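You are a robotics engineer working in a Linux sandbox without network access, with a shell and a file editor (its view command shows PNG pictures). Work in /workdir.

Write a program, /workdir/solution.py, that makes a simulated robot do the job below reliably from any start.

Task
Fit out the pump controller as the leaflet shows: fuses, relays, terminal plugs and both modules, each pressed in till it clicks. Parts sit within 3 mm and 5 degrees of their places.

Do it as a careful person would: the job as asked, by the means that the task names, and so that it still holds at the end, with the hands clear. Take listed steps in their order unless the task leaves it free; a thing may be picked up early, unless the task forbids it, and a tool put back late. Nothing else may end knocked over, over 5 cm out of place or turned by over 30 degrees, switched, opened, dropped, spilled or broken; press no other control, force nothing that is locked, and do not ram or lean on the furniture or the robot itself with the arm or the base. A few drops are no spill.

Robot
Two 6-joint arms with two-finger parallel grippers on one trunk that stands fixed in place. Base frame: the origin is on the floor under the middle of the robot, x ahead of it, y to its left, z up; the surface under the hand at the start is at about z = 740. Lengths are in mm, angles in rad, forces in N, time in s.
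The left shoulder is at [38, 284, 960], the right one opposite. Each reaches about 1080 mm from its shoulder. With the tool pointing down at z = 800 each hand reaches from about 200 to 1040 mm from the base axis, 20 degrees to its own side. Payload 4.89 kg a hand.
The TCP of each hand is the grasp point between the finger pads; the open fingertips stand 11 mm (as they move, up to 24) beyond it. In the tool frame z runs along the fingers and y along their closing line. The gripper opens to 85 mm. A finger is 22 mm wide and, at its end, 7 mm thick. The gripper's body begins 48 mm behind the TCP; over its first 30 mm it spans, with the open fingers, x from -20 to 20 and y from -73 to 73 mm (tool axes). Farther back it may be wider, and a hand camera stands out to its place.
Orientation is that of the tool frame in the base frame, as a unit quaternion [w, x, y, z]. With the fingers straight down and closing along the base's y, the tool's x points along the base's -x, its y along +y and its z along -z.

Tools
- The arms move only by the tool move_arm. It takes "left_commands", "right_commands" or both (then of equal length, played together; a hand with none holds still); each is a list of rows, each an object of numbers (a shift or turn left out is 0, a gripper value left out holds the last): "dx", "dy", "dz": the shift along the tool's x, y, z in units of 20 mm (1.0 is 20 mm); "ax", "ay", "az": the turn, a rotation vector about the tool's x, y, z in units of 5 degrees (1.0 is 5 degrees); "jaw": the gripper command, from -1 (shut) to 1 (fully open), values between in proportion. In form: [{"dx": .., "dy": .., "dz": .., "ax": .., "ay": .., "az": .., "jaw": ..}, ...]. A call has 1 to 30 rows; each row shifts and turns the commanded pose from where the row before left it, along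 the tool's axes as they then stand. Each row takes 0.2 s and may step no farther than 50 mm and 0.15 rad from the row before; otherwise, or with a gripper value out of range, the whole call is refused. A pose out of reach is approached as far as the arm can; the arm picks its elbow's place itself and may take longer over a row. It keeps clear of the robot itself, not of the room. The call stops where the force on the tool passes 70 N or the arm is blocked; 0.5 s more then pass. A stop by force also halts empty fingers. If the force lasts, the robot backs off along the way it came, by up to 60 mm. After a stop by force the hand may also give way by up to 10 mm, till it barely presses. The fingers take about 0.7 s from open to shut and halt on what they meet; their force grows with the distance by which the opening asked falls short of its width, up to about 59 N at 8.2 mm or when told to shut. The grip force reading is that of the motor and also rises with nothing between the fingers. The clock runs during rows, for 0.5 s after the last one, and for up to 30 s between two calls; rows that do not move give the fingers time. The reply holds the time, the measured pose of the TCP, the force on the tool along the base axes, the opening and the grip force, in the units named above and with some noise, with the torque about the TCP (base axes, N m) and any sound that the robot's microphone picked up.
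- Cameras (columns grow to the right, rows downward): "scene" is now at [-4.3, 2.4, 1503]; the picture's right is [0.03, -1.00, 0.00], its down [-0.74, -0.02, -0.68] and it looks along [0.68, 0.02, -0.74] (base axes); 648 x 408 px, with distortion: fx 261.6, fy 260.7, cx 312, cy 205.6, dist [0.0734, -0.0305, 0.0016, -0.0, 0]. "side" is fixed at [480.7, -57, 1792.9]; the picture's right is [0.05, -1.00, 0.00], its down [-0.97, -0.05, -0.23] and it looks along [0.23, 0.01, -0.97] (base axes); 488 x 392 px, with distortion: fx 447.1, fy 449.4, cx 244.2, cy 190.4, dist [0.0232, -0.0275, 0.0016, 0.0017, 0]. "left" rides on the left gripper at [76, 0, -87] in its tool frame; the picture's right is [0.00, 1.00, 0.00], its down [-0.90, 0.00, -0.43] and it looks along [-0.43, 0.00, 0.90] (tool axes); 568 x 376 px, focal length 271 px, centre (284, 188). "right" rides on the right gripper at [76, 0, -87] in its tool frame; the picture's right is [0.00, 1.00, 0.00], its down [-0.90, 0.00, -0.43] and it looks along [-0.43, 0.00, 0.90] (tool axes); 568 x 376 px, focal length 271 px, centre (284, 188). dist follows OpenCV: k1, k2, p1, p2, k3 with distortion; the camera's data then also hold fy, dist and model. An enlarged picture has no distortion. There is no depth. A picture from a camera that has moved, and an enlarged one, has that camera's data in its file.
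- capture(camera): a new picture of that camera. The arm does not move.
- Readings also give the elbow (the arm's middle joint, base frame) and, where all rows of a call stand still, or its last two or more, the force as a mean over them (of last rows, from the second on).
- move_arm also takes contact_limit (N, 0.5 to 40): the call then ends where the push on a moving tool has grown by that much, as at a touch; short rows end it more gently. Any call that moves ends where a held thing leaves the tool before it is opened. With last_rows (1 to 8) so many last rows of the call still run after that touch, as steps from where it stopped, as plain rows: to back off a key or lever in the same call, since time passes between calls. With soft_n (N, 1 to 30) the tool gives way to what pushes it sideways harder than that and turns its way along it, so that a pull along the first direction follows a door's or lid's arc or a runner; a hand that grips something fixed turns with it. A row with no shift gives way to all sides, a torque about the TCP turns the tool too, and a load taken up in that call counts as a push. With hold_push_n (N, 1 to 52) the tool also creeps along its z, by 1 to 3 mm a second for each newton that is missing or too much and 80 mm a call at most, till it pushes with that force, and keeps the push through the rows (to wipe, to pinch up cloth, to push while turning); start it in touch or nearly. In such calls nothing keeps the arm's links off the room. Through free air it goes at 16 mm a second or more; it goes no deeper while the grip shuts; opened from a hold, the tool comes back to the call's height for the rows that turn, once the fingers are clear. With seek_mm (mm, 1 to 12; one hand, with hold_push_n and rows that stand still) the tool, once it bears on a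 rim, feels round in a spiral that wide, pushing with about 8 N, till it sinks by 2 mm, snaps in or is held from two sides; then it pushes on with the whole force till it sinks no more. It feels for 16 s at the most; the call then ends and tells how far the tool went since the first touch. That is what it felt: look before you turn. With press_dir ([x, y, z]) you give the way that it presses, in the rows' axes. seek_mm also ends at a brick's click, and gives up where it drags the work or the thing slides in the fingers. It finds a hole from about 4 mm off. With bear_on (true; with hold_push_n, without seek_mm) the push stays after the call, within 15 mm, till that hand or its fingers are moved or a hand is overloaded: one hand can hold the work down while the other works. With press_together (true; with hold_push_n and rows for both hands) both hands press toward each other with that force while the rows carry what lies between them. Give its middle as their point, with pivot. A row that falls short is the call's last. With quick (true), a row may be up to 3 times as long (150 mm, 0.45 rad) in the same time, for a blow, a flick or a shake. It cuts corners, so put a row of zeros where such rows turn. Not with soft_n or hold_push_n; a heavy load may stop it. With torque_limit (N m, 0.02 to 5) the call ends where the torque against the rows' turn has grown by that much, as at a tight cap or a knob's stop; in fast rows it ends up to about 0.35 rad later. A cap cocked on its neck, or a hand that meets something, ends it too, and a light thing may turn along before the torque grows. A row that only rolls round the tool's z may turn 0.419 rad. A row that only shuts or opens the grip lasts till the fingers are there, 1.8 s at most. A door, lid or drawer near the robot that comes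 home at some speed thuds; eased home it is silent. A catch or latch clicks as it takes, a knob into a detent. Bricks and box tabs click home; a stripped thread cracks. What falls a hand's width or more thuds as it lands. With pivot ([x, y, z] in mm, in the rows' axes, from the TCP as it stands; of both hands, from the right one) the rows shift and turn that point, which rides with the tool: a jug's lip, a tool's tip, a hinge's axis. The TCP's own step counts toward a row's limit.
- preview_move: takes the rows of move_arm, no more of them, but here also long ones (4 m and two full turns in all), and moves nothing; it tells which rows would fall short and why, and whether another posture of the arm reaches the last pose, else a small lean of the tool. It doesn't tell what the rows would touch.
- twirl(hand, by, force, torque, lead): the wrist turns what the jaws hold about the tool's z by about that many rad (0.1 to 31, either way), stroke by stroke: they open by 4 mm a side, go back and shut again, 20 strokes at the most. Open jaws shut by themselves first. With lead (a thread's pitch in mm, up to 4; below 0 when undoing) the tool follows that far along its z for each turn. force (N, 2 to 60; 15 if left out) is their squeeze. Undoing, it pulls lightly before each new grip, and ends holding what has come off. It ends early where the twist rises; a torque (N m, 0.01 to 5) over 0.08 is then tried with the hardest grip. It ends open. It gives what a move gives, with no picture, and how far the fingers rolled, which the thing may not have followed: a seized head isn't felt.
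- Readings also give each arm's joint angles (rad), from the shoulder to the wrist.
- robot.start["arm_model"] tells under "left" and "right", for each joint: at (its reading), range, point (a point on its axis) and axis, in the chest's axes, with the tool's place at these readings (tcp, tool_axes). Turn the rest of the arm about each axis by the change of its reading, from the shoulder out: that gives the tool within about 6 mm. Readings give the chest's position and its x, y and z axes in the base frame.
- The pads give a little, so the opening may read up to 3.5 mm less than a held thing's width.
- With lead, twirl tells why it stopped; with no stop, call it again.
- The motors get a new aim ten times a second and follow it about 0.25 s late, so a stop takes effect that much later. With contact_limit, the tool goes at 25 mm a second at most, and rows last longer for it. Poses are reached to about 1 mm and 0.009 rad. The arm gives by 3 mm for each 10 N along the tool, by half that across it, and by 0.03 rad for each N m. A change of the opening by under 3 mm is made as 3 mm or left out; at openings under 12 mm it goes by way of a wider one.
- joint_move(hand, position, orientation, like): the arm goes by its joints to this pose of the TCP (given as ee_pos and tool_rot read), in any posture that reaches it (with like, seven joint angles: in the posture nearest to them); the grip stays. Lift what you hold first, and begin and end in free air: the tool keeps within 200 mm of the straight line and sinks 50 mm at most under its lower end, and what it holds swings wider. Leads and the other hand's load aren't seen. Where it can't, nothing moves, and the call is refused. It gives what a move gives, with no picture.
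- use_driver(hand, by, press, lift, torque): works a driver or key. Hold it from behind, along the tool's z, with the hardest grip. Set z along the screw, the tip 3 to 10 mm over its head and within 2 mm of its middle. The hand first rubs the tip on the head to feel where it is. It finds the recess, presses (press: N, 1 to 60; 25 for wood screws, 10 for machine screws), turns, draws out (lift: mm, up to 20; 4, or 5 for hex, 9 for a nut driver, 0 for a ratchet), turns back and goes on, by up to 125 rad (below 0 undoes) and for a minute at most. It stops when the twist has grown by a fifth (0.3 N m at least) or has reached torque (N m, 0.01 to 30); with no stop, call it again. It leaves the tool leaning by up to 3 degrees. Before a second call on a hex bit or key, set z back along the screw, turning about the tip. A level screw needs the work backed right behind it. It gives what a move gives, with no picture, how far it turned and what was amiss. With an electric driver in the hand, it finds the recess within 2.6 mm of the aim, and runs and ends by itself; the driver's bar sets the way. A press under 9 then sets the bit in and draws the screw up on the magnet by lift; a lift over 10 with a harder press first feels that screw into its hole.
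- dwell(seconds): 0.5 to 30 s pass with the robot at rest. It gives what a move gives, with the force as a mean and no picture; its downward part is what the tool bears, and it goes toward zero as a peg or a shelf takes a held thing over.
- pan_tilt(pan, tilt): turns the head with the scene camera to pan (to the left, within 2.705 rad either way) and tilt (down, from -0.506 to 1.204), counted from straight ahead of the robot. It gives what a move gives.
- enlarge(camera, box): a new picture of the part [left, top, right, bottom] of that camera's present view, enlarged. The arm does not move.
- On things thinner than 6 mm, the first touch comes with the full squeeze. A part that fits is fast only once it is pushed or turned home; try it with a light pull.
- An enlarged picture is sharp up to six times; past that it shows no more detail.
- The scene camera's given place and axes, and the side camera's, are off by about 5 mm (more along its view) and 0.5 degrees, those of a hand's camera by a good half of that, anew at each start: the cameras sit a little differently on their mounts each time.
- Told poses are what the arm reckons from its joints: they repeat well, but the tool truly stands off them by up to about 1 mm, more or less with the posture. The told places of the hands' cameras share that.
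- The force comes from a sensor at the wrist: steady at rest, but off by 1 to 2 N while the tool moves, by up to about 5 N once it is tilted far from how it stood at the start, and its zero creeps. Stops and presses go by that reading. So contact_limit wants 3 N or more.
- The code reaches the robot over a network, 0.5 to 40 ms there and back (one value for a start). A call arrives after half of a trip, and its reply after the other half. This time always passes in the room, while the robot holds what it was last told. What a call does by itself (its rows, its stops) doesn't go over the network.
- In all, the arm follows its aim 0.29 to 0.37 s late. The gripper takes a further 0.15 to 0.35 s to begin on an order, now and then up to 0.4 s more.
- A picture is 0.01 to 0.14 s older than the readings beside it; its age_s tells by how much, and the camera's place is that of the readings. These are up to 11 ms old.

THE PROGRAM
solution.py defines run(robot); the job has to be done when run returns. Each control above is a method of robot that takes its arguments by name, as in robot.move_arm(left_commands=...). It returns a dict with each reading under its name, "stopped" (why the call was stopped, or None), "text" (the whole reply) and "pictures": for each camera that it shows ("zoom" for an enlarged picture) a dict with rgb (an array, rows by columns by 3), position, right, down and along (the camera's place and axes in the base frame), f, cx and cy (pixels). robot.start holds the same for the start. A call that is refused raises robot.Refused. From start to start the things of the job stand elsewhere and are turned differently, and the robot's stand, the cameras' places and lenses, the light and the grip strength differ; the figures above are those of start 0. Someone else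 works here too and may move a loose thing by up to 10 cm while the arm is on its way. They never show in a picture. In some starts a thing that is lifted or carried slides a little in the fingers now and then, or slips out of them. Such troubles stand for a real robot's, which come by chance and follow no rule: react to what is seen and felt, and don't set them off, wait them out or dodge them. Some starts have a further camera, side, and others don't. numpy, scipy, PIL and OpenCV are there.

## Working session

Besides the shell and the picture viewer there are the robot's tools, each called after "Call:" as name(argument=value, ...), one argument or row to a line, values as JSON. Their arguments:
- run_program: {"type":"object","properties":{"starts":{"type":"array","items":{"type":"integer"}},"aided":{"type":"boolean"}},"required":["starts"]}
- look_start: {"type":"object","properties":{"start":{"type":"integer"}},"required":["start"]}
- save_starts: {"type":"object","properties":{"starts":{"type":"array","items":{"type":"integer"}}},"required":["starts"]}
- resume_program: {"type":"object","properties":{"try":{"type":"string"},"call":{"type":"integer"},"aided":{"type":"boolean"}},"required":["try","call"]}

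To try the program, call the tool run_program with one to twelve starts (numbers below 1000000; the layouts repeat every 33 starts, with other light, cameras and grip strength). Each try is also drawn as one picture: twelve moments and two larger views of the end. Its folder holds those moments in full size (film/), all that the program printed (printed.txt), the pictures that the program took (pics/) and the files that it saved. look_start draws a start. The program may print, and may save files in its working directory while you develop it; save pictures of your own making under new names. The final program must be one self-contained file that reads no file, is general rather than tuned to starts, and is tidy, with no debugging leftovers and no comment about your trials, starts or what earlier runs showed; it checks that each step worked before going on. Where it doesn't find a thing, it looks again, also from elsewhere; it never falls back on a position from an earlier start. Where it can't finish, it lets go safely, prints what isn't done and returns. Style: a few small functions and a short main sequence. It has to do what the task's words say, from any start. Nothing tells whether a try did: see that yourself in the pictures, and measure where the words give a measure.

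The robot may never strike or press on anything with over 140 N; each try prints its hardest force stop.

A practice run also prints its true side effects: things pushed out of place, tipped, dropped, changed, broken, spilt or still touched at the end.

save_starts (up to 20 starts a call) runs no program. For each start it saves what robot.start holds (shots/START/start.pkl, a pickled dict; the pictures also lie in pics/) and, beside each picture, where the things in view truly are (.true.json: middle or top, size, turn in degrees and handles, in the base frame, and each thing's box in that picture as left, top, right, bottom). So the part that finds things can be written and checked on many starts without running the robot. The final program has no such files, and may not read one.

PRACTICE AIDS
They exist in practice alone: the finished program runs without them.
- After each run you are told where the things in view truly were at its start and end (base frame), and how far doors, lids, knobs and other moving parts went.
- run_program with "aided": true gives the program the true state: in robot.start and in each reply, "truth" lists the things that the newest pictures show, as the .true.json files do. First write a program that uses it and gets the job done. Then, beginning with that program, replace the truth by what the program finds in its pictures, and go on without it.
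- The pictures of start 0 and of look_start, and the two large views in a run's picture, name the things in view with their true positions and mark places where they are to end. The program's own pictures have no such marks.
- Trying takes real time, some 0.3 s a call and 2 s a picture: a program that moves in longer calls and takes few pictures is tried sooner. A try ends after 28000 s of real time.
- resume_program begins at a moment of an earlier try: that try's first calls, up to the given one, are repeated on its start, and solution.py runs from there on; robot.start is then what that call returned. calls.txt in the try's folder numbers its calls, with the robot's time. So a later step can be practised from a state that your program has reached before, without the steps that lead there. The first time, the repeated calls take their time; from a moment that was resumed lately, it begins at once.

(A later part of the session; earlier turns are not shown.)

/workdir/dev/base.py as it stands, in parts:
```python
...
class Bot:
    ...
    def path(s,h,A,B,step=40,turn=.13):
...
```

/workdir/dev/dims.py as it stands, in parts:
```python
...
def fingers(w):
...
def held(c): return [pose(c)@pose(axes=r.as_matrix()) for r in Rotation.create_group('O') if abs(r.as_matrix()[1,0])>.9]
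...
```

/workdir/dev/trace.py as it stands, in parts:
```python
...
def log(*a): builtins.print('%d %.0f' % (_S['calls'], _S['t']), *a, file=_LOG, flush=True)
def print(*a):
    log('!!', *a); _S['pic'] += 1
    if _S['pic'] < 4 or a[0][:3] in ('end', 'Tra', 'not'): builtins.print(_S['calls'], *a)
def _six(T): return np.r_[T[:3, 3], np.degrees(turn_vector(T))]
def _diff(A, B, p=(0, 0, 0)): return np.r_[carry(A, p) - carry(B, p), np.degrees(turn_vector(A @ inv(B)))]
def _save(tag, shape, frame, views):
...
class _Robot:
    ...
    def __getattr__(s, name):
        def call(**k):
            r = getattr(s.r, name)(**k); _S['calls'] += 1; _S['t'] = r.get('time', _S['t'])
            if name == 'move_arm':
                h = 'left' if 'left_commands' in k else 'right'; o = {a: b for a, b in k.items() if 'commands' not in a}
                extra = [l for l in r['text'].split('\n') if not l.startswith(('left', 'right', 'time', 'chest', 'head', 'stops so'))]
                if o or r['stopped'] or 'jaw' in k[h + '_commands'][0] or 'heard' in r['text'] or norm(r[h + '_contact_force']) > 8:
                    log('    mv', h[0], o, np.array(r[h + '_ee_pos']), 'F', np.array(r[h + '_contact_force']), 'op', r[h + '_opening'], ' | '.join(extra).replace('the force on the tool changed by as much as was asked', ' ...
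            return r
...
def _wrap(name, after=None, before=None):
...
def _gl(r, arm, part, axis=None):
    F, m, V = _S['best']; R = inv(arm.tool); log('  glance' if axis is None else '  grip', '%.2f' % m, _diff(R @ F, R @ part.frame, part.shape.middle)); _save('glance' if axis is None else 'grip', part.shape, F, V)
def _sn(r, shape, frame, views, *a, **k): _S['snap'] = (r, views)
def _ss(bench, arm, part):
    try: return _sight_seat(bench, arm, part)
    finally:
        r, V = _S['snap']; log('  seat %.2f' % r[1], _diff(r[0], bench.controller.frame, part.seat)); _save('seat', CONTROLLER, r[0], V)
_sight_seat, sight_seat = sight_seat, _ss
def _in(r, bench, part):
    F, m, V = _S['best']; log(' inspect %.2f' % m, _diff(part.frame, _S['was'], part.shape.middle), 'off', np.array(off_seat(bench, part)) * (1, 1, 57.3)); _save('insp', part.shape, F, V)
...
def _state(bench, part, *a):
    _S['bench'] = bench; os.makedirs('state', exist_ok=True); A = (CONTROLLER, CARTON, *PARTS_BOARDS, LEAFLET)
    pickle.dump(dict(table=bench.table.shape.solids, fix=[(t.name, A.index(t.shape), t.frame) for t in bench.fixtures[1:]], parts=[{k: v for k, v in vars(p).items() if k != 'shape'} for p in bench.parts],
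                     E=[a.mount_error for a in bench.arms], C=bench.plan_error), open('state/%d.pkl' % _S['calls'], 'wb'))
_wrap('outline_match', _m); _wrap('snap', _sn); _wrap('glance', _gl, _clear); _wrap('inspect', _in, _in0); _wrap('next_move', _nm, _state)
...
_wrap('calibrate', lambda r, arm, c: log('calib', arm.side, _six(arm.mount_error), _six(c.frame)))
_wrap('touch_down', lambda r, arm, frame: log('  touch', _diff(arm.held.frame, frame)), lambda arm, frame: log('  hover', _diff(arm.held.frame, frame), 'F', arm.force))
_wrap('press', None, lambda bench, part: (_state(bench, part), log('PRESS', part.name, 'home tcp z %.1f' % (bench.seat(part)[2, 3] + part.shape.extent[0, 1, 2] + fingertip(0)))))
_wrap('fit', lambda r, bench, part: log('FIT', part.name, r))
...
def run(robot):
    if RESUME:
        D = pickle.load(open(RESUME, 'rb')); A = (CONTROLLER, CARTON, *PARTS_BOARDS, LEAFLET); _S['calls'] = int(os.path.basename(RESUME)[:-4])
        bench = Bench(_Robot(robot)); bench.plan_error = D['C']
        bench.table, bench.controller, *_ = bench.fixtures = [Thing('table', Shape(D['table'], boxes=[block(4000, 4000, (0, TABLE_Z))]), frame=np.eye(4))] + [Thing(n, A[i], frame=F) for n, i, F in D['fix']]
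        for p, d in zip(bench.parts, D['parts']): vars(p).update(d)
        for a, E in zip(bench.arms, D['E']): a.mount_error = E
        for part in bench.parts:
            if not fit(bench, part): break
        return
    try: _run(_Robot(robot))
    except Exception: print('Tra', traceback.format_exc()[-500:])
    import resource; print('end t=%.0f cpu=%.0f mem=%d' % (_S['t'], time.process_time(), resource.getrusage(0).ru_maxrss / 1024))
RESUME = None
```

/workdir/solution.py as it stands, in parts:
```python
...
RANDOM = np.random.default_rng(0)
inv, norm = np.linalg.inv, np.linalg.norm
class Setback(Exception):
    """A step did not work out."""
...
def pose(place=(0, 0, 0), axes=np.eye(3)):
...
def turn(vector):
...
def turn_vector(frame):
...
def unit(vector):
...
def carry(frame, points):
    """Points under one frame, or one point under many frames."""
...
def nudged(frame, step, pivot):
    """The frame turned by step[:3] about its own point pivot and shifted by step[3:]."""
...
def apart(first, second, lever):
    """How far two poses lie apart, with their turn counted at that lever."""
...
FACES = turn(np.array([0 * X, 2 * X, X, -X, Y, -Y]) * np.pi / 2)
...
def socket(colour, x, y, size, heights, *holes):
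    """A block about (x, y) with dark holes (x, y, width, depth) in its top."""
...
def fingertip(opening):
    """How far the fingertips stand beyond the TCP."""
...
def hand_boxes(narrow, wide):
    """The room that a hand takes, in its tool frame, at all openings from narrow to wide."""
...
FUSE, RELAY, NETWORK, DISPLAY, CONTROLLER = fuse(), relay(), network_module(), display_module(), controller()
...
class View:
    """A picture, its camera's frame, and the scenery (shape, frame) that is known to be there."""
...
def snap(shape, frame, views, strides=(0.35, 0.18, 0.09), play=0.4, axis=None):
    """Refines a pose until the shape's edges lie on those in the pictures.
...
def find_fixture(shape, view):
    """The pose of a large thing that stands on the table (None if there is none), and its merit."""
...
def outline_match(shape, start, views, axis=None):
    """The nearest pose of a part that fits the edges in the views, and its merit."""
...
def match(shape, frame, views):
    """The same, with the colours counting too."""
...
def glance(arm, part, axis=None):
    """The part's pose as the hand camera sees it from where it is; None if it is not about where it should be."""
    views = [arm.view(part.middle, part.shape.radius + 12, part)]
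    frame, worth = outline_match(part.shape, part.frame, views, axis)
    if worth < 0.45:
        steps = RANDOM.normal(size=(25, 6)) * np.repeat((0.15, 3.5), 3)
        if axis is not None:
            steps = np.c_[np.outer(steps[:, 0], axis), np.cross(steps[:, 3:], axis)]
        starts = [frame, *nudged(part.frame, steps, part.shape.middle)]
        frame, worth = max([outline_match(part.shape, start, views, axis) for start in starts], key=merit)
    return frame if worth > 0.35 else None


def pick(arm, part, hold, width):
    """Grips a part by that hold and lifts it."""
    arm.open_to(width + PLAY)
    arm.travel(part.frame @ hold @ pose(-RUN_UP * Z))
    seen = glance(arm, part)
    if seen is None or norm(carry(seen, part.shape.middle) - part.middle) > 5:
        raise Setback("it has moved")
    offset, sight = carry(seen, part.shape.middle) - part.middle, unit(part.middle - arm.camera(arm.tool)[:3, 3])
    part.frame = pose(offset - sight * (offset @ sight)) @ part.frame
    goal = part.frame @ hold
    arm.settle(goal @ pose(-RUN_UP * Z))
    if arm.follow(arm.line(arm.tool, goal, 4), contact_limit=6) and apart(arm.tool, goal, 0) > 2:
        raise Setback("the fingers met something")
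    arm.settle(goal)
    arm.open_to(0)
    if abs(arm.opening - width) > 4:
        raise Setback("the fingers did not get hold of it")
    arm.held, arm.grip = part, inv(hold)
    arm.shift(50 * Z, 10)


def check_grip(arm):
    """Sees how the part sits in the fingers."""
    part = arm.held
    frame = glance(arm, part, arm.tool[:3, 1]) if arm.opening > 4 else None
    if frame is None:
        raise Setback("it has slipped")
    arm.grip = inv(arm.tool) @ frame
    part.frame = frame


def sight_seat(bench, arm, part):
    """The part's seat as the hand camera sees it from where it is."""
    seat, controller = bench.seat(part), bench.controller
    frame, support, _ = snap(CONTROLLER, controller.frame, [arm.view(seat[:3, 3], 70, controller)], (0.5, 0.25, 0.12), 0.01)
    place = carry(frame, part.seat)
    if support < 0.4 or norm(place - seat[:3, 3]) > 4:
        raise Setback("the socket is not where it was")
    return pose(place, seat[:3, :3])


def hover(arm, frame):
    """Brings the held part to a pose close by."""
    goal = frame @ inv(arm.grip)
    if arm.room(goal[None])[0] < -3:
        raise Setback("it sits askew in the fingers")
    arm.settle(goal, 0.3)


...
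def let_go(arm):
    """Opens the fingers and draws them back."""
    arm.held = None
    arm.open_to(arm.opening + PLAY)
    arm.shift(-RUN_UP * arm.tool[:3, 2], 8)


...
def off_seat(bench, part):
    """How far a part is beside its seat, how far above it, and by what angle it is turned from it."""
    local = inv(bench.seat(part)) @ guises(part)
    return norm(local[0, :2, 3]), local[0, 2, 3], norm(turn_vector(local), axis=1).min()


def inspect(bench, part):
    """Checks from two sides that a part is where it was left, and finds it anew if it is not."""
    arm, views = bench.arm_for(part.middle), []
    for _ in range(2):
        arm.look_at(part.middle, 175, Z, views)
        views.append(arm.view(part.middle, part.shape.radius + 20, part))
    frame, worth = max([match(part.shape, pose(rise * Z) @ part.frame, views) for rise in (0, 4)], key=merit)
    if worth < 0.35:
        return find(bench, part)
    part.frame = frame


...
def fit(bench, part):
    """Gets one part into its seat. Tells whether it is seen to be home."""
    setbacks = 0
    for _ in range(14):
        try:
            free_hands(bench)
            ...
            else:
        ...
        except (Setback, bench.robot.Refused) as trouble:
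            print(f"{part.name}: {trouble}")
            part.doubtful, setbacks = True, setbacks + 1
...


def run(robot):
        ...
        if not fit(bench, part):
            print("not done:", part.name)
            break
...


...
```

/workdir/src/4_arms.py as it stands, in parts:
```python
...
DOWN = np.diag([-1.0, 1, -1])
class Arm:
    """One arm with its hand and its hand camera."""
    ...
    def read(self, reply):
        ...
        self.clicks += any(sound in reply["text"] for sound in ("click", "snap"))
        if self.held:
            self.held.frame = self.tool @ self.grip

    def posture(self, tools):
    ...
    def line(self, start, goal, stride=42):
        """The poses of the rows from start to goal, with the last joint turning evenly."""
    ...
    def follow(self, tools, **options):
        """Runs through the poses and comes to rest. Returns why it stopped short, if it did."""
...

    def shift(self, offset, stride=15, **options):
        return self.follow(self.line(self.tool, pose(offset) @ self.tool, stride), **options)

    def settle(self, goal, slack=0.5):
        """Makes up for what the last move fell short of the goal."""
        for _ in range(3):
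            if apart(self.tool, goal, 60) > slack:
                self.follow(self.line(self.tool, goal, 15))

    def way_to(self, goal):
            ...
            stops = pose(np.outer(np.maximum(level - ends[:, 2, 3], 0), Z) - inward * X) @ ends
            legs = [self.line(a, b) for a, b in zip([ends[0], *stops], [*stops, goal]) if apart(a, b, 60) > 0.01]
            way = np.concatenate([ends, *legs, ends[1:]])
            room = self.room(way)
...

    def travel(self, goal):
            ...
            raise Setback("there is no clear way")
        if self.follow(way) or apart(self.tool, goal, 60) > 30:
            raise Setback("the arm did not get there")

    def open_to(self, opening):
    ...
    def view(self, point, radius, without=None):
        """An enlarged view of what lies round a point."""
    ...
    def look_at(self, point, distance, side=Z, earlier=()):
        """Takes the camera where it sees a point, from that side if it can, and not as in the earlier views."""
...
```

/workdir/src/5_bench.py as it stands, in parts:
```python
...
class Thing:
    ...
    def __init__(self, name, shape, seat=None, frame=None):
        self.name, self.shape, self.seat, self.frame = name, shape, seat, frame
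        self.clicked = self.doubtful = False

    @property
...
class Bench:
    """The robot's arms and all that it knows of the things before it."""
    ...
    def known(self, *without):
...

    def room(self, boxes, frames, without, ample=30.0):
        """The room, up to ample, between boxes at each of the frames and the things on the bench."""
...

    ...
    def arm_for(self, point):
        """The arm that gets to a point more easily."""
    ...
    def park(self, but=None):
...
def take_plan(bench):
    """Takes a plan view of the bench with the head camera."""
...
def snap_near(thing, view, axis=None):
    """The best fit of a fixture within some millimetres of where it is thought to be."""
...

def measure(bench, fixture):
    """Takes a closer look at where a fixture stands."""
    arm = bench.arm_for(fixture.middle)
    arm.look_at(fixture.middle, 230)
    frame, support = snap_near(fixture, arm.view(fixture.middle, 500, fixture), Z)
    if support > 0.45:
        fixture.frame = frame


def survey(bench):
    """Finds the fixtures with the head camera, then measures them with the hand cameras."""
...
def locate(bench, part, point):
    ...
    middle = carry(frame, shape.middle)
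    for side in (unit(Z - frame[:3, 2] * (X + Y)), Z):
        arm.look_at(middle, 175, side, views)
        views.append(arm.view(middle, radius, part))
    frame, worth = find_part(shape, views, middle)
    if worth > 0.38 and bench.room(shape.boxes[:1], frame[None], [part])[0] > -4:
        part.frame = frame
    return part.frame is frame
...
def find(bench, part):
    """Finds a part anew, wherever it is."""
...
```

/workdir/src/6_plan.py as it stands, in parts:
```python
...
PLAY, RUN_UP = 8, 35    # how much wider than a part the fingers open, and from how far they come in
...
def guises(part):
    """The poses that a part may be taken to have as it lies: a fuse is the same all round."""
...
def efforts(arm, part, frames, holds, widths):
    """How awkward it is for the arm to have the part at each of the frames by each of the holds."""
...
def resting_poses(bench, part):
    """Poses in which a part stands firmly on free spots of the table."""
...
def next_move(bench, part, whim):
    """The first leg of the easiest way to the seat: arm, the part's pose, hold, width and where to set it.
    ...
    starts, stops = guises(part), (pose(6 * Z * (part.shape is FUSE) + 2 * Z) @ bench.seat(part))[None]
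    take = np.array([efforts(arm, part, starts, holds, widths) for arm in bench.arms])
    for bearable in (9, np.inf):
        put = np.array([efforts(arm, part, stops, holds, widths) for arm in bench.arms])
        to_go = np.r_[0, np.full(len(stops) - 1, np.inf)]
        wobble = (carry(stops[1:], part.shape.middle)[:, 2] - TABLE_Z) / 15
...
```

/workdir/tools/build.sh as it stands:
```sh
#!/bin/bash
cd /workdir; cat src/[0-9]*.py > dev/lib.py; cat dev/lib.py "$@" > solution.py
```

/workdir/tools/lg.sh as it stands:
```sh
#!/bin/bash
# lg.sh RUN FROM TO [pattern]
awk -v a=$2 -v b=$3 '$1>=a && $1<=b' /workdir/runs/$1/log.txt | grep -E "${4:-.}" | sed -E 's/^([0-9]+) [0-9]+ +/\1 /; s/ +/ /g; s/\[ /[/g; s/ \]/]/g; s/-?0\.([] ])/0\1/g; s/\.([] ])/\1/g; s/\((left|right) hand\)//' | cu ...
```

```bash
cd /workdir && python3 - <<'E'
import re
p='src/4_arms.py'; s=open(p).read()
s=s.replace('''        if self.held:
            self.held.frame = self.tool @ self.grip
''','''        if self.held and (self.opening > 4 or reply.get("stopped")):
            self.held.frame = self.tool @ self.grip
''')
s=s.replace('''    def settle(self, goal, slack=0.5):
        """Makes up for what the last move fell short of the goal."""
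        for _ in range(3):
            if apart(self.tool, goal, 60) > slack:
                self.follow(self.line(self.tool, goal, 15))
''','''    def feel_to(self, goal):
        """Goes slowly to a pose close by. Tells whether it got there without meeting anything."""
        return not self.follow(self.line(self.tool, goal, 5), contact_limit=6) or apart(self.tool, goal, 0) < 2

    def settle(self, goal):
        """Makes up for what the last move fell short of the goal's place."""
        for _ in range(3):
            if apart(self.tool, goal, 0) > 0.6:
                self.shift(goal[:3, 3] - self.tool[:3, 3])
''')
s=s.replace('''            legs = [self.line(a, b) for a, b in zip([ends[0], *stops], [*stops, goal]) if apart(a, b, 60) > 0.01]
''','''            legs = [self.line(a, b, stride) for a, b, stride in zip([ends[0], *stops], [*stops, goal], (42, 42, 14))
                    if apart(a, b, 60) > 0.01]
''')
s=s.replace('''        if self.follow(way) or apart(self.tool, goal, 60) > 30:
            raise Setback("the arm did not get there")
''','''        stopped = self.follow(way)
        if stopped or apart(self.tool, goal, 60) > 30:
            raise Setback(stopped or "the arm did not get there")
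''')
s=s.replace('''    def shift(self, offset, stride=15, **options):
        return self.follow(self.line(self.tool, pose(offset) @ self.tool, stride), **options)
''','''    def shift(self, offset):
        return self.follow(self.line(self.tool, pose(offset) @ self.tool, 10))
''')
open(p,'w').write(s)

p='src/5_bench.py'; s=open(p).read()
s=s.replace('''        self.clicked = self.doubtful = False
''','')
s=s.replace('''    def room(self, boxes, frames, without, ample=30.0):''','''    def move_controller(self, frame):
        """Notes a new pose of the controller, and of the parts in its sockets."""
        change = frame @ inv(self.controller.frame)
        for thing in self.known(*self.fixtures, *[arm.held for arm in self.arms]):
            if apart(thing.frame, self.seat(thing), 0) < 12:
                thing.frame = change @ thing.frame
        self.controller.frame = frame

    def room(self, boxes, frames, without, ample=30.0):''')
s=s.replace('''def measure(bench, fixture):
    """Takes a closer look at where a fixture stands."""
    arm = bench.arm_for(fixture.middle)
    arm.look_at(fixture.middle, 230)
    frame, support = snap_near(fixture, arm.view(fixture.middle, 500, fixture), Z)
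    if support > 0.45:
        fixture.frame = frame
''','''def measure(bench, fixture):
    """Where a fixture stands, from a closer look."""
    arm = bench.arm_for(fixture.middle)
    arm.look_at(fixture.middle, 230)
    frame, support = snap_near(fixture, arm.view(fixture.middle, 500, fixture), Z)
    return frame if support > 0.45 else fixture.frame
''')
s=s.replace('''                measure(bench, fixture)

''','''                fixture.frame = measure(bench, fixture)


def sight_controller(bench, arm, part):
    """Corrects the controller's pose by what the hand camera sees round a part's seat. Tells whether it could."""
    seat, controller = bench.seat(part), bench.controller
    frame, support, _ = snap(CONTROLLER, controller.frame, [arm.view(seat[:3, 3], 80, controller)], (0.8, 0.4, 0.2, 0.12), 0.01)
    step = np.r_[turn_vector(frame @ inv(seat)), carry(frame, part.seat) - seat[:3, 3]]
    seen = support > 0.45 and abs(step[5]) < 3
    if seen:
        bench.move_controller(nudged(controller.frame, step * (0, 0, 1, 1, 1, 0), part.seat))
    return seen


def check_controller(bench, part):
    """Looks whether the controller has been moved, and finds it anew if so."""
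    arm = bench.arm_for(bench.seat(part)[:3, 3])
    arm.look_at(bench.seat(part)[:3, 3], 175)
    if not sight_controller(bench, arm, part):
        take_plan(bench)
        picture, camera = bench.plan
        frame, _ = find_fixture(CONTROLLER, View(picture, camera, [(bench.table.shape, bench.table.frame)]))
        if frame is None:
            raise Setback("the controller is not in sight")
        bench.move_controller(bench.plan_error @ frame)
        bench.move_controller(measure(bench, bench.controller))

''')
s=s.replace('''    for side in (unit(Z - frame[:3, 2] * (X + Y)), Z):
''','''    for side in (unit(Z - frame[:3, 2] * (X + Y) + 1.5 * frame[2, 2] * frame[:3, 0] * (shape is RELAY)), Z):
''')
s=s.replace('''    if worth > 0.38 and bench.room(shape.boxes[:1], frame[None], [part])[0] > -4:
''','''    possible = bench.room(shape.boxes[:1], frame[None], [part])[0] > -4 or apart(frame, bench.seat(part), 0) < 5
    if worth > 0.38 and possible:
''')
open(p,'w').write(s)

p='src/6_plan.py'; s=open(p).read()
s=s.replace('''    take = np.array([efforts(arm, part, starts, holds, widths) for arm in bench.arms])
''','''    take = np.array([efforts(arm, part, starts, holds, widths) for arm in bench.arms])
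    slant = np.arccos(unit(bench.arms[0].camera(holds)[:, :3, 3] - part.shape.middle)[:, 2])
''')
s=s.replace('''        to_go = np.r_[0,''','''        put[:, 0] += 14 * np.maximum(slant - 0.7, 0)    # a camera that looks from the side cannot line the part up
        to_go = np.r_[0,''')
open(p,'w').write(s)
E
cat > src/7_skills.py <<'E'


# ---------------------------------------------------------------- skills

def glance(arm, part, axis=None):
    """The part's pose as the hand camera sees it from where it is; None if it is not about where it should be.

    One picture tells little of depth and turn, so these are kept unless the part has clearly moved."""
    shape, views = part.shape, [arm.view(part.middle, part.shape.radius + 12, part)]
    frame, worth = outline_match(shape, part.frame, views, axis)
    if worth < 0.55:
        steps = RANDOM.normal(size=(40, 6)) * np.repeat((0.15, 4.5), 3)
        if axis is not None:
            steps = np.c_[np.outer(steps[:, 0], axis), np.cross(steps[:, 3:], axis)]
        others = [outline_match(shape, start, views, axis) for start in nudged(part.frame, steps, shape.middle)]
        frame, worth = max([(frame, 1.1 * worth), *others], key=merit)
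    if worth < 0.35:
        return None
    offset, sight = carry(frame, shape.middle) - part.middle, unit(part.middle - views[0].eye)
    across = offset - sight * (offset @ sight)
    moved = norm(across) > 2 or norm(offset) > 6 or norm(turn_vector(inv(frame) @ part.frame)) > 0.09
    return frame if moved else pose(across) @ part.frame


def pick(arm, part, hold, width):
    """Grips a part by that hold and lifts it."""
    middle = part.shape.middle
    arm.open_to(width + PLAY)
    arm.travel(part.frame @ hold @ pose(-RUN_UP * Z))
    seen = glance(arm, part)
    if seen is None or apart(seen, part.frame, 15) > 5:
        raise Setback("it has moved")
    part.frame = seen
    arm.settle(seen @ hold @ pose(-RUN_UP * Z))
    if not arm.feel_to(seen @ hold):
        raise Setback("the fingers met something")
    arm.settle(seen @ hold)
    arm.open_to(0)
    if abs(arm.opening - width) > 4:
        arm.open_to(width + PLAY)
        raise Setback("the fingers did not get hold of it")
    lay = inv(arm.tool) @ seen
    step = np.r_[turn_vector(lay @ hold) * Y, (carry(lay, middle) - carry(inv(hold), middle)) * (X + Z)]
    arm.held, arm.grip = part, nudged(inv(hold), step, middle)
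    if not arm.feel_to(pose(15 * Z) @ arm.tool) or arm.shift(35 * Z):
        raise Setback("it did not come up with the fingers")


def check_grip(arm):
    """Sees how the part sits in the fingers."""
    frame = glance(arm, arm.held, arm.tool[:3, 1]) if arm.opening > 4 else None
    if frame is None:
        raise Setback("it has slipped")
    arm.held.frame, arm.grip = frame, inv(arm.tool) @ frame


def bear_down(arm, point, target, most):
    """Lowers a point of the tool onto a target, and pushes till it clicks or bears with that force; then eases off.

    In the air it keeps over the target, in touch it gives way sideways. Tells whether it clicked."""
    free, clicks, strain = arm.force, arm.clicks, np.zeros(3)
    for _ in range(40):
        load, miss, before = arm.force - free, target - carry(arm.tool, point), arm.tool[:3, 3]
        if arm.clicks > clicks or load[2] > most or miss[2] > 4:
            break
        touching = norm(load) > 2
        step = np.clip(0.1 * load if touching else miss, -2, 2) * (X + Y) - 1.5 * Z
        if arm.shift(step):
            return arm.clicks > clicks
        strain = strain * touching + step - (arm.tool[:3, 3] - before)
    arm.shift(-strain)
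    return arm.clicks > clicks


def let_go(arm):
    """Opens the fingers and draws them back."""
    arm.held = None
    arm.open_to(arm.opening + PLAY)
    arm.feel_to(arm.tool @ pose(-RUN_UP * Z))


def put(bench, arm, place):
    """Stands the held part at a place on the table or, with None, sets it into its socket. Tells whether it clicked."""
    part, seating = arm.held, place is None
    place, rim = (bench.seat(part), max(7, -part.shape.extent[0, 0, 2])) if seating else (place, 0)
    arm.travel(pose((rim + 20) * Z) @ place @ inv(arm.grip))
    check_grip(arm)
    close = pose((rim + 7) * Z) @ place @ inv(arm.grip)
    if arm.room(pose(-7 * Z) @ close[None], without=part)[0] < -3 or not arm.feel_to(close):
        raise Setback("it sits askew in the fingers")
    most = 2
    if seating:
        check_grip(arm)
        if not sight_controller(bench, arm, part):
            raise Setback("the socket is not where it was")
        place = bench.seat(part)
        most = 2 if part.shape is FUSE else 38 if arm.tool[2, 2] < -0.95 else 15
    clicked = bear_down(arm, arm.grip[:3, 3], place[:3, 3], most)
    let_go(arm)
    return clicked


def press(bench, part):
    """Presses on a part that sits in its socket with shut fingers, till it clicks or plainly goes no farther."""
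    top = bench.seat(part) @ pose(part.shape.extent[0, 1] * Z)
    tools = top @ turn(np.outer(np.arange(4), Z * np.pi / 2)) @ pose(fingertip(0) * Z, DOWN)
    hand, above = hand_boxes(0, 0), pose(28 * Z) @ tools
    ease = [np.minimum(np.minimum(arm.room(tools, hand, part), arm.room(above, hand, part)), 3)
            + (2, 0, 2, 0) - apart(tools, arm.tool, 100) / 200 for arm in bench.arms]
    side, way = np.unravel_index(np.argmax(ease), (2, 4))
    arm = bench.arms[side]
    arm.open_to(0)
    arm.travel(above[way])
    arm.feel_to(pose(12 * Z) @ tools[way])
    bear_down(arm, fingertip(0) * Z, top[:3, 3], 56)
    part.frame = pose((carry(arm.tool, fingertip(0) * Z) - top[:3, 3]) * Z) @ bench.seat(part)
    arm.shift(30 * Z)


def off_seat(bench, part):
    """How far a part is beside its seat, how far above it, and by what angle it is turned from it."""
    local = inv(bench.seat(part)) @ guises(part)
    return np.array([norm(local[0, :2, 3]), abs(local[0, 2, 3]), norm(turn_vector(local), axis=1).min()])


def inspect(bench, part):
    """Checks from two sides that a part is where it was left, and finds it anew if it is not."""
    arm, views = bench.arm_for(part.middle), []
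    for _ in range(2):
        arm.look_at(part.middle, 175, Z, views)
        views.append(arm.view(part.middle, part.shape.radius + 20, part))
    if off_seat(bench, part)[0] < 10:
        sight_controller(bench, arm, part)
    starts = pose([0 * Z, *3 * FACES[:, :3, 2]]) @ part.frame
    frame, worth = max([match(part.shape, start, views) for start in starts], key=merit)
    if worth < 0.35:
        return find(bench, part)
    part.frame = frame


def lay_aside(bench, arm):
    """Lowers whatever the fingers hold onto a free spot of the table."""
    part, stops = arm.held, resting_poses(bench, arm.held)
    cost = efforts(arm, part, stops, inv(arm.grip)[None], np.array([arm.opening]))[:, 0]
    tool = stops[np.argmin(cost + carry(stops, part.shape.middle)[:, 2] / 10)] @ inv(arm.grip)
    if np.isinf(cost.min()):
        tool = pose(carry(stops[0], part.shape.middle) + 30 * Z, DOWN)
    arm.travel(pose(30 * Z) @ tool)
    arm.feel_to(pose(-30 * Z) @ tool)


def free_hands(bench):
    """Puts down what a hand holds, unless that sits fast, and takes the hands up from the bench."""
    for arm in bench.arms:
        if arm.held:
            arm.open_to(0)
            if arm.opening < 4:
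                arm.held = None
            else:
                if arm.feel_to(pose(20 * Z) @ arm.tool):
                    lay_aside(bench, arm)
                let_go(arm)
        for way in (-arm.tool[:3, 2], Z, Z - X):
            if arm.room(arm.tool[None])[0] < 8:
                arm.feel_to(pose(RUN_UP * way) @ arm.tool)


# ---------------------------------------------------------------- the job

HOME, ENTERED = (2.5, 2.4, 0.08), (2.2, 9.5, 0.2)    # limits of off_seat for a part that is home, and one that is set in


def fit(bench, part):
    """Gets one part into its seat. Tells whether it was pressed in and is seen to be home."""
    setbacks, unsure, clicked, pressed = 0, part.frame is None, False, False
    for _ in range(24):
        try:
            if unsure:
                free_hands(bench)
                check_controller(bench, part)
                find(bench, part)
                unsure = False
            offset = off_seat(bench, part)
            if (clicked or pressed) and all(offset < HOME):
                return True
            if not pressed and all(offset < ENTERED):
                press(bench, part)
                pressed = True
            else:
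                if pressed and part.shape is RELAY and offset[0] < 1.2 and offset[1] > 6.5:
                    part.frame = part.frame @ turn(np.pi * Z)    # it stands on its key, so it is the wrong way round
                clicked = pressed = False
                arm, part.frame, hold, width, place = next_move(bench, part, min(setbacks / 2, 3))
                pick(arm, part, hold, width)
                clicked = put(bench, arm, place)
            inspect(bench, part)
        except (Setback, bench.robot.Refused) as trouble:
            print(f"{part.name}: {trouble}")
            unsure, setbacks = True, setbacks + 1
    return False


def run(robot):
    bench = Bench(robot)
    to_do = list(bench.parts)
    with suppress(Setback, robot.Refused):
        survey(bench)
        find_parts(bench)
        while to_do and fit(bench, to_do[0]):
            to_do.pop(0)
    with suppress(Setback, robot.Refused):
        free_hands(bench)
        bench.park()
    print("not done: " + ", ".join(part.name for part in to_do) if to_do else "all parts are home")
E
cat >> src/5_bench.py <<'E'


def find_parts(bench):
    """Finds all parts, the large ones first."""
    for part in sorted(bench.parts, key=lambda part: -part.shape.radius * (part.shape is not FUSE)):
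        with suppress(Setback):
            find(bench, part)
E
python3 - <<'E'
p='/workdir/dev/trace.py'; s=open(p).read()
a=s.index('def _ss('); b=s.index('def _in(')
s=s[:a]+'''def _ss0(bench, arm, part): _S['ctl'] = bench.controller.frame
def _ss(ok, bench, arm, part):
    r, V = _S['snap']; log('  seat %.2f' % r[1], _diff(r[0], _S['ctl'], part.seat), '' if ok else 'NOT SEEN'); _save('seat', CONTROLLER, r[0], V)
_wrap('sight_controller', _ss, _ss0)
'''+s[b:]
a=s.index("_wrap('touch_down'"); b=s.index("_wrap('press'")
s=s[:a]+'''def _bd0(arm, point, target, most): _S['bd'] = (arm, point, target, arm.force, [])
def _bd(r, arm, point, target, most):
    T = _S.pop('bd')[4]; k = next((i for i, t in enumerate(T) if t[1][2] > 2), len(T) - 1)
    log('  bear %d %s' % (most, 'CLICK' if r else '-'), 'lat', T[max(k - 1, 0)][0][:2], ' '.join('%.1f/%.0f' % (t[0][2], t[1][2]) for t in T[k:]), 'end', T[-1][0][:2], 'Flat', T[max(len(T) - 2, 0)][1][:2], T[-1][1][:2])
_wrap('bear_down', _bd, _bd0)
_read = Arm.read
def _rd(self, reply):
    _read(self, reply)
    if 'bd' in _S:
        arm, point, target, free, T = _S['bd']; R = self.bench.controller.frame[:3, :3]; T.append(((carry(arm.tool, point) - target) @ R, (arm.force - free) @ R))
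Arm.read = _rd
'''+s[b:]
s=s.replace("if o or r['stopped'] or 'jaw' in k[h + '_commands'][0] or 'heard' in r['text'] or norm(r[h + '_contact_force']) > 8:","if r['stopped'] or 'jaw' in k[h + '_commands'][0] or 'heard' in r['text'] or norm(r[h + '_contact_force']) > 8 and 'bd' not in _S:")
s=s.replace("log('  glance' if axis is None else '  grip', '%.2f' % m, _diff(R @ F, R @ part.frame, part.shape.middle))","log('  glance' if axis is None else '  grip', '%.2f' % m, _diff(R @ F, R @ part.frame, part.shape.middle), 'NONE' if r is None else '' if np.allclose(r[:3, :3], part.frame[:3, :3]) else 'MOVED')")
s=s.replace("if _S['pic'] < 4 or a[0][:3] in ('end', 'Tra', 'not'):","if a[0][:3] in ('end', 'Tra', 'not', 'all'):")
s=s.replace("""        for part in bench.parts:
            if not fit(bench, part): break""","""        for part in bench.parts[D['at']:][:RESUME_N]:
            if not fit(bench, part): break""")
s=s.replace("E=[a.mount_error","at=bench.parts.index(part), E=[a.mount_error").replace("RESUME = None","RESUME = None; RESUME_N = 11")
s=s.replace("print('end t=%.0f cpu","print('end sb=%d t=%.0f cpu").replace("% (_S['t'], time.process_time(), resource","% (_S['pic'] - 1, _S['t'], time.process_time(), resource")
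open(p,'w').write(s)
E
tools/build.sh dev/trace.py; python3 -m pyflakes solution.py 2>/dev/null | head; cd /tmp && python3 -c "
import sys; sys.path.insert(0,'/workdir'); import solution"; cd /workdir; for r in 011_start8 011_start21; do tools/lg.sh $r 0 9999 "left the tool|grip 0|!!" 150 | head -14; done; cat dev/fake.py | head -40
```

```text
76 grip 0.43 [10.1 0 0 0 1.3 0]
81 grip 0.55 [5.1 -1.1 4 0 -4.5 0]
102 grip 0.67 [-4.6 -1.9 -3.2 0 15 0]
138 !! blue plug it has moved
159 mv r {} [712.9 -179.3 851] F [-0.3 -0.1 0] op 0.0 stopped in row 20 : the held thing left the tool
159 !! display module the arm did not get there
181 mv r {} [592.1 -78 848.7] F [-0.2 0.4 -0.2] op 26.5 stopped in row 10 : the held thing left the tool
181 !! network module the arm did not get there
185 !! end t=302 cpu=37 mem=336
82 grip 0.72 [0.7 0 0.7 0 -0.1 0]
108 grip 0.66 [-0.7 0.2 1 0 1.9 0]
113 grip 0.65 [-0.6 -0.4 0 0 0.9 0]
131 grip 0.61 [-2 -0.4 2.4 0 -2.2 0]
188 grip 0.69 [-0.7 0 0.9 0 -1 0]
211 mv r {} [766.2 123.9 850.1] F [-0.9 1.9 -0.1] op 0.0 stopped in row 29 : the held thing left the tool
211 !! green plug the arm did not get there
234 grip 0.78 [-0.1 -0.1 0 0 0.3 0]
239 grip 0.76 [-1.1 -0.3 0 0 0 0]
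254 grip 0.76 [-0.9 -0.2 0.3 0 0.1 0]
285 grip 0.77 [-0.9 0.1 -0.6 0 -0.1 0]
290 grip 0.74 [2.3 -0.3 0.2 0 0.3 0]
306 grip 0.74 [-1.1 -0.3 1.1 0 0 0]
331 !! end t=528 cpu=40 mem=336
import pickle,numpy as np,sys
from scipy.spatial.transform import Rotation
sys.path.insert(0,'/workdir/tools'); from truth import truth
class Fake:
    class Refused(Exception): pass
    def __init__(s,L,n):
        s.L=L; s.n=n; s.start=pickle.load(open(f'/workdir/shots/{n}/start.pkl','rb')); s.r=dict(s.start); s.t=0
        s.T={h:L.pose(s.r[h+'_ee_pos'],np.diag([-1.,1,-1])) for h in('left','right')}; s.M={h:L.inv(s.T[h])@L.camera_frame(s.r['pictures'][h]) for h in s.T}
    def move_arm(s,**k):
        for h in s.T:
            for r in k.get(h+'_commands',[]):
                d=np.array([r.get(a,0) for a in('dx','dy','dz')])*20; w=np.radians([5*r.get(a,0) for a in('ax','ay','az')])
                assert np.linalg.norm(d)<=50 and np.linalg.norm(w)<=.15
                s.T[h]=s.T[h]@s.L.pose(d)@s.L.turn(w); s.t+=.2
                if 'jaw' in r: s.r[h+'_opening']=(r['jaw']+1)*42.5
            s.r[h+'_ee_pos']=s.T[h][:3,3]; s.r[h+'_tool_rot']=np.roll(Rotation.from_matrix(s.T[h][:3,:3]).as_quat(),1)
        s.t+=.5; return s.r
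    def pan_tilt(s,**k): return s.r
    def capture(s,camera): return dict(s.r,truth=truth(s.n))
    def enlarge(s,camera,box):
        p=dict(s.r['pictures'][camera])
        if camera in s.T: C=s.T[camera]@s.M[camera]; p.update(position=C[:3,3],right=C[:3,0],down=C[:3,1],along=C[:3,2])
        return {'pictures':{'zoom':p}}
```

Call:
run_program(
  starts=[1,2,3,5,8,21],
)

```text
start 1: the program ran to its end; ended at 1427 s after 940 calls; force stops 0; side effects: none; picture: runs/013_start1/film.png
truly, at the start (base frame, mm): pump controller middle [782.0, 51.0, 762.0], turned -89.0 degrees; pump relay middle [652.0, 126.0, 751.0], turned -128.0 degrees; pump fuse middle [695.0, 289.0, 745.0], turned 94.0 degrees; pump relay middle [766.0, 453.0, 754.0], turned -10.0 degrees; pump fuse middle [927.0, 159.0, 745.0], turned 175.0 degrees; pump relay middle [670.0, 415.0, 751.0], turned -5.0 degrees; pump fuse middle [823.0, 391.0, 755.0], turned -127.0 degrees; terminal plug middle [655.0, -18.0, 748.0], turned 29.0 degrees; terminal plug middle [798.0, -340.0, 749.0], turned 153.0 degrees; terminal plug middle [677.0, -357.0, 748.0], turned 12.0 degrees; network module middle [907.0, 35.0, 749.0], turned 102.0 degrees; display module middle [844.0, -213.0, 755.0], turned -178.0 degrees; parts board middle [730.0, -226.0, 751.0], turned -98.0 degrees; stock carton middle [780.0, 580.0, 770.0], turned -87.0 degrees; parts board middle [845.0, 342.0, 751.0], turned -77.0 degrees
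truly, at the end (base frame, mm): pump controller middle [781.0, 51.0, 762.0], turned -89.0 degrees; pump relay middle [829.0, 117.0, 781.0], turned -89.0 degrees; pump fuse middle [776.0, 171.0, 767.0], turned 91.0 degrees; pump relay middle [829.0, 62.0, 781.0], turned -89.0 degrees; pump fuse middle [777.0, 116.0, 767.0], turned 91.0 degrees; pump relay middle [828.0, 172.0, 781.0], turned -89.0 degrees; pump fuse middle [777.0, 61.0, 767.0], turned -89.0 degrees; terminal plug middle [724.0, 171.0, 769.0], turned -90.0 degrees; terminal plug middle [724.0, 110.0, 769.0], turned -89.0 degrees; terminal plug middle [725.0, 43.0, 769.0], turned -89.0 degrees; network module middle [830.0, -5.0, 780.0], turned -89.0 degrees; display module middle [747.0, -49.0, 769.0], turned -89.0 degrees; stock carton middle [780.0, 580.0, 770.0], turned -87.0 degrees; stock carton middle [780.0, -480.0, 770.0], turned -92.0 degrees
940 all parts are home
940 end sb=1 t=1427 cpu=102 mem=336

start 2: the program ran to its end; ended at 2680 s after 1757 calls; force stops 0; side effects: none; picture: runs/013_start2/film.png
truly, at the start (base frame, mm): pump controller middle [665.0, 9.0, 762.0], turned 152.0 degrees; pump relay middle [828.0, 338.0, 761.0], turned 71.0 degrees; pump fuse middle [746.0, 280.0, 755.0], turned -25.0 degrees; pump relay middle [921.0, 177.0, 751.0], turned 161.0 degrees; pump fuse middle [594.0, 298.0, 745.0], turned -59.0 degrees; pump relay middle [691.0, 338.0, 761.0], turned 168.0 degrees; pump fuse middle [937.0, 91.0, 745.0], turned -96.0 degrees; terminal plug middle [677.0, -290.0, 748.0], turned -32.0 degrees; terminal plug middle [801.0, -421.0, 748.0], turned 5.0 degrees; terminal plug middle [942.0, -225.0, 748.0], turned -112.0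 degrees; network module middle [811.0, -226.0, 759.0], turned -103.0 degrees; display module middle [918.0, -337.0, 757.0], turned -101.0 degrees; parts board middle [810.0, -282.0, 751.0], turned -91.0 degrees; parts board middle [739.0, 306.0, 751.0], turned -55.0 degrees
truly, at the end (base frame, mm): pump controller middle [665.0, 8.0, 762.0], turned 152.0 degrees; pump relay middle [651.0, -39.0, 781.0], turned 152.0 degrees; pump fuse middle [676.0, 7.0, 767.0], turned 152.0 degrees; pump relay middle [748.0, -91.0, 781.0], turned 152.0 degrees; pump fuse middle [724.0, -19.0, 767.0], turned -28.0 degrees; pump relay middle [699.0, -65.0, 781.0], turned 152.0 degrees; pump fuse middle [773.0, -45.0, 767.0], turned 152.0 degrees; terminal plug middle [797.0, 1.0, 769.0], turned 152.0 degrees; terminal plug middle [744.0, 29.0, 769.0], turned 152.0 degrees; terminal plug middle [684.0, 61.0, 769.0], turned 152.0 degrees; network module middle [592.0, -7.0, 780.0], turned 152.0 degrees; display module middle [594.0, 87.0, 769.0], turned 151.0 degrees; stock carton middle [780.0, -530.0, 770.0], turned -92.0 degrees; stock carton middle [780.0, 530.0, 770.0], turned -87.0 degrees
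1757 all parts are home
1757 end sb=4 t=2680 cpu=249 mem=355

start 3: the program ran to its end; ended at 1960 s after 1273 calls; force stops 0; side effects: none; picture: runs/013_start3/film.png
truly, at the start (base frame, mm): pump controller middle [761.0, 161.0, 762.0], turned -167.0 degrees; pump relay middle [859.0, 454.0, 758.0], turned 94.0 degrees; pump fuse middle [944.0, 440.0, 745.0], turned 75.0 degrees; pump relay middle [748.0, 519.0, 761.0], turned -86.0 degrees; pump fuse middle [677.0, 457.0, 755.0], turned 108.0 degrees; pump relay middle [815.0, 538.0, 756.0], turned 92.0 degrees; pump fuse middle [662.0, 317.0, 745.0], turned -127.0 degrees; terminal plug middle [843.0, -26.0, 748.0], turned 59.0 degrees; terminal plug middle [931.0, -97.0, 748.0], turned 152.0 degrees; terminal plug middle [926.0, -188.0, 748.0], turned 75.0 degrees; network module middle [621.0, -66.0, 749.0], turned 81.0 degrees; display module middle [654.0, -148.0, 755.0], turned 52.0 degrees; parts board middle [761.0, -142.0, 751.0], turned -71.0 degrees; stock carton middle [780.0, -380.0, 770.0], turned -92.0 degrees; parts board middle [752.0, 441.0, 751.0], turned -93.0 degrees; stock carton middle [780.0, 680.0, 770.0], turned -87.0 degrees
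truly, at the end (base frame, mm): pump controller middle [761.0, 162.0, 762.0], turned -167.0 degrees; pump relay middle [781.0, 117.0, 781.0], turned -167.0 degrees; pump fuse middle [877.0, 192.0, 767.0], turned 13.0 degrees; pump relay middle [889.0, 142.0, 782.0], turned -167.0 degrees; pump fuse middle [770.0, 168.0, 767.0], turned 13.0 degrees; pump relay middle [835.0, 129.0, 781.0], turned -167.0 degrees; pump fuse middle [824.0, 180.0, 767.0], turned 13.0 degrees; terminal plug middle [865.0, 243.0, 769.0], turned -168.0 degrees; terminal plug middle [807.0, 230.0, 769.0], turned -168.0 degrees; terminal plug middle [741.0, 215.0, 769.0], turned -168.0 degrees; network module middle [716.0, 102.0, 780.0], turned -167.0 degrees; display module middle [655.0, 174.0, 769.0], turned -167.0 degrees; stock carton middle [780.0, 680.0, 770.0], turned -87.0 degrees; parts board middle [752.0, 441.0, 751.0], turned -93.0 degrees
1273 all parts are home
1273 end sb=4 t=1960 cpu=159 mem=336

start 5: the program ran to its end; ended at 1558 s after 1034 calls; force stops 0; side effects: none; picture: runs/013_start5/film.png
truly, at the start (base frame, mm): pump controller middle [707.0, 95.0, 762.0], turned -1.0 degrees; pump relay middle [705.0, 437.0, 751.0], turned 116.0 degrees; pump fuse middle [947.0, 353.0, 745.0], turned 104.0 degrees; pump relay middle [756.0, 239.0, 755.0], turned 161.0 degrees; pump fuse middle [744.0, 497.0, 745.0], turned -17.0 degrees; pump relay middle [939.0, 57.0, 751.0], turned 56.0 degrees; pump fuse middle [652.0, 335.0, 745.0], turned 73.0 degrees; terminal plug middle [784.0, -280.0, 750.0], turned 20.0 degrees; terminal plug middle [677.0, -238.0, 758.0], turned 91.0 degrees; terminal plug middle [930.0, -75.0, 748.0], turned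 38.0 degrees; network module middle [756.0, -240.0, 761.0], turned -97.0 degrees; display module middle [772.0, -45.0, 751.0], turned 88.0 degrees; stock carton middle [780.0, 630.0, 770.0], turned -87.0 degrees; parts board middle [834.0, 366.0, 751.0], turned -72.0 degrees; parts board middle [750.0, -184.0, 751.0], turned -89.0 degrees; stock carton middle [950.0, 620.0, 770.0], turned -94.0 degrees
truly, at the end (base frame, mm): pump controller middle [707.0, 95.0, 762.0], turned -1.0 degrees; pump relay middle [697.0, 143.0, 782.0], turned -1.0 degrees; pump fuse middle [697.0, 91.0, 767.0], turned -1.0 degrees; pump relay middle [587.0, 144.0, 781.0], turned -1.0 degrees; pump fuse middle [587.0, 92.0, 767.0], turned -1.0 degrees; pump relay middle [642.0, 144.0, 781.0], turned -1.0 degrees; pump fuse middle [642.0, 92.0, 767.0], turned -1.0 degrees; terminal plug middle [586.0, 40.0, 769.0], turned -1.0 degrees; terminal plug middle [646.0, 39.0, 769.0], turned 0.0 degrees; terminal plug middle [714.0, 39.0, 769.0], turned -1.0 degrees; network module middle [764.0, 142.0, 780.0], turned -1.0 degrees; display module middle [807.0, 58.0, 769.0], turned -1.0 degrees; stock carton middle [780.0, 630.0, 770.0], turned -87.0 degrees
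1034 all parts are home
1034 end sb=0 t=1558 cpu=113 mem=336

start 8: the program ran to its end; ended at 506 s after 309 calls; force stops 0; side effects: ctl fuse3 is still touched; picture: runs/013_start8/film.png
truly, at the start (base frame, mm): pump controller middle [700.0, -24.0, 762.0], turned -172.0 degrees; pump relay middle [923.0, 332.0, 751.0], turned -8.0 degrees; pump fuse middle [801.0, 194.0, 755.0], turned 115.0 degrees; pump relay middle [747.0, 353.0, 751.0], turned 7.0 degrees; pump fuse middle [865.0, 137.0, 745.0], turned 14.0 degrees; pump relay middle [705.0, 244.0, 761.0], turned 12.0 degrees; pump fuse middle [790.0, 363.0, 745.0], turned 95.0 degrees; terminal plug middle [915.0, -384.0, 748.0], turned -11.0 degrees; terminal plug middle [895.0, -426.0, 748.0], turned -146.0 degrees; terminal plug middle [776.0, -371.0, 758.0], turned -142.0 degrees; network module middle [671.0, -380.0, 755.0], turned -57.0 degrees; display module middle [882.0, -317.0, 755.0], turned -135.0 degrees; stock carton middle [780.0, 480.0, 770.0], turned -87.0 degrees; parts board middle [800.0, 235.0, 751.0], turned -90.0 degrees; parts board middle [783.0, -346.0, 751.0], turned -77.0 degrees; stock carton middle [950.0, 470.0, 770.0], turned -94.0 degrees
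truly, at the end (base frame, mm): pump controller middle [700.0, -24.0, 762.0], turned -172.0 degrees; pump relay middle [924.0, 274.0, 751.0], turned -6.0 degrees; pump fuse middle [801.0, 194.0, 755.0], turned 115.0 degrees; pump relay middle [747.0, 353.0, 751.0], turned 7.0 degrees; pump fuse middle [865.0, 137.0, 745.0], turned 14.0 degrees; pump relay middle [705.0, 244.0, 761.0], turned 12.0 degrees; pump fuse middle [823.0, -2.0, 1206.0], turned -165.0 degrees; terminal plug middle [915.0, -384.0, 748.0], turned -11.0 degrees; terminal plug middle [895.0, -426.0, 748.0], turned -146.0 degrees; terminal plug middle [776.0, -371.0, 758.0], turned -142.0 degrees; network module middle [671.0, -380.0, 755.0], turned -57.0 degrees; display module middle [882.0, -317.0, 755.0], turned -135.0 degrees; stock carton middle [780.0, 480.0, 770.0], turned -87.0 degrees
309 not done: fuse, fuse, fuse, relay, relay, relay, green plug, orange plug, blue plug, network module, display module
309 end sb=21 t=506 cpu=64 mem=336

start 21: the program ran to its end; ended at 1728 s after 1151 calls; force stops 1, the hardest at 83 N; side effects: none; picture: runs/013_start21/film.png
truly, at the start (base frame, mm): pump controller middle [669.0, 112.0, 762.0], turned 178.0 degrees; pump relay middle [879.0, 134.0, 751.0], turned -132.0 degrees; pump fuse middle [891.0, 247.0, 745.0], turned 73.0 degrees; pump relay middle [707.0, 511.0, 751.0], turned -3.0 degrees; pump fuse middle [780.0, 270.0, 745.0], turned 23.0 degrees; pump relay middle [872.0, 181.0, 751.0], turned -173.0 degrees; pump fuse middle [768.0, 325.0, 755.0], turned -91.0 degrees; terminal plug middle [614.0, -117.0, 758.0], turned 139.0 degrees; terminal plug middle [939.0, -95.0, 748.0], turned -41.0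 degrees; terminal plug middle [887.0, -304.0, 748.0], turned -159.0 degrees; network module middle [795.0, -271.0, 754.0], turned -8.0 degrees; display module middle [749.0, -190.0, 762.0], turned -169.0 degrees; parts board middle [777.0, 384.0, 751.0], turned -91.0 degrees; parts board middle [688.0, -198.0, 751.0], turned -100.0 degrees; stock carton middle [712.0, 620.0, 770.0], turned -83.0 degrees
truly, at the end (base frame, mm): pump controller middle [670.0, 113.0, 762.0], turned 178.0 degrees; pump relay middle [788.0, 61.0, 781.0], turned 178.0 degrees; pump fuse middle [790.0, 113.0, 767.0], turned 178.0 degrees; pump relay middle [733.0, 63.0, 781.0], turned 178.0 degrees; pump fuse middle [735.0, 115.0, 767.0], turned -2.0 degrees; pump relay middle [678.0, 65.0, 781.0], turned 178.0 degrees; pump fuse middle [680.0, 117.0, 767.0], turned -2.0 degrees; terminal plug middle [791.0, 165.0, 769.0], turned 178.0 degrees; terminal plug middle [732.0, 167.0, 769.0], turned 178.0 degrees; terminal plug middle [664.0, 169.0, 769.0], turned 178.0 degrees; network module middle [611.0, 67.0, 780.0], turned 178.0 degrees; display module middle [571.0, 152.0, 769.0], turned 178.0 degrees; stock carton middle [712.0, 620.0, 770.0], turned -83.0 degrees
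1151 all parts are home
1151 end sb=3 t=1728 cpu=112 mem=336
```

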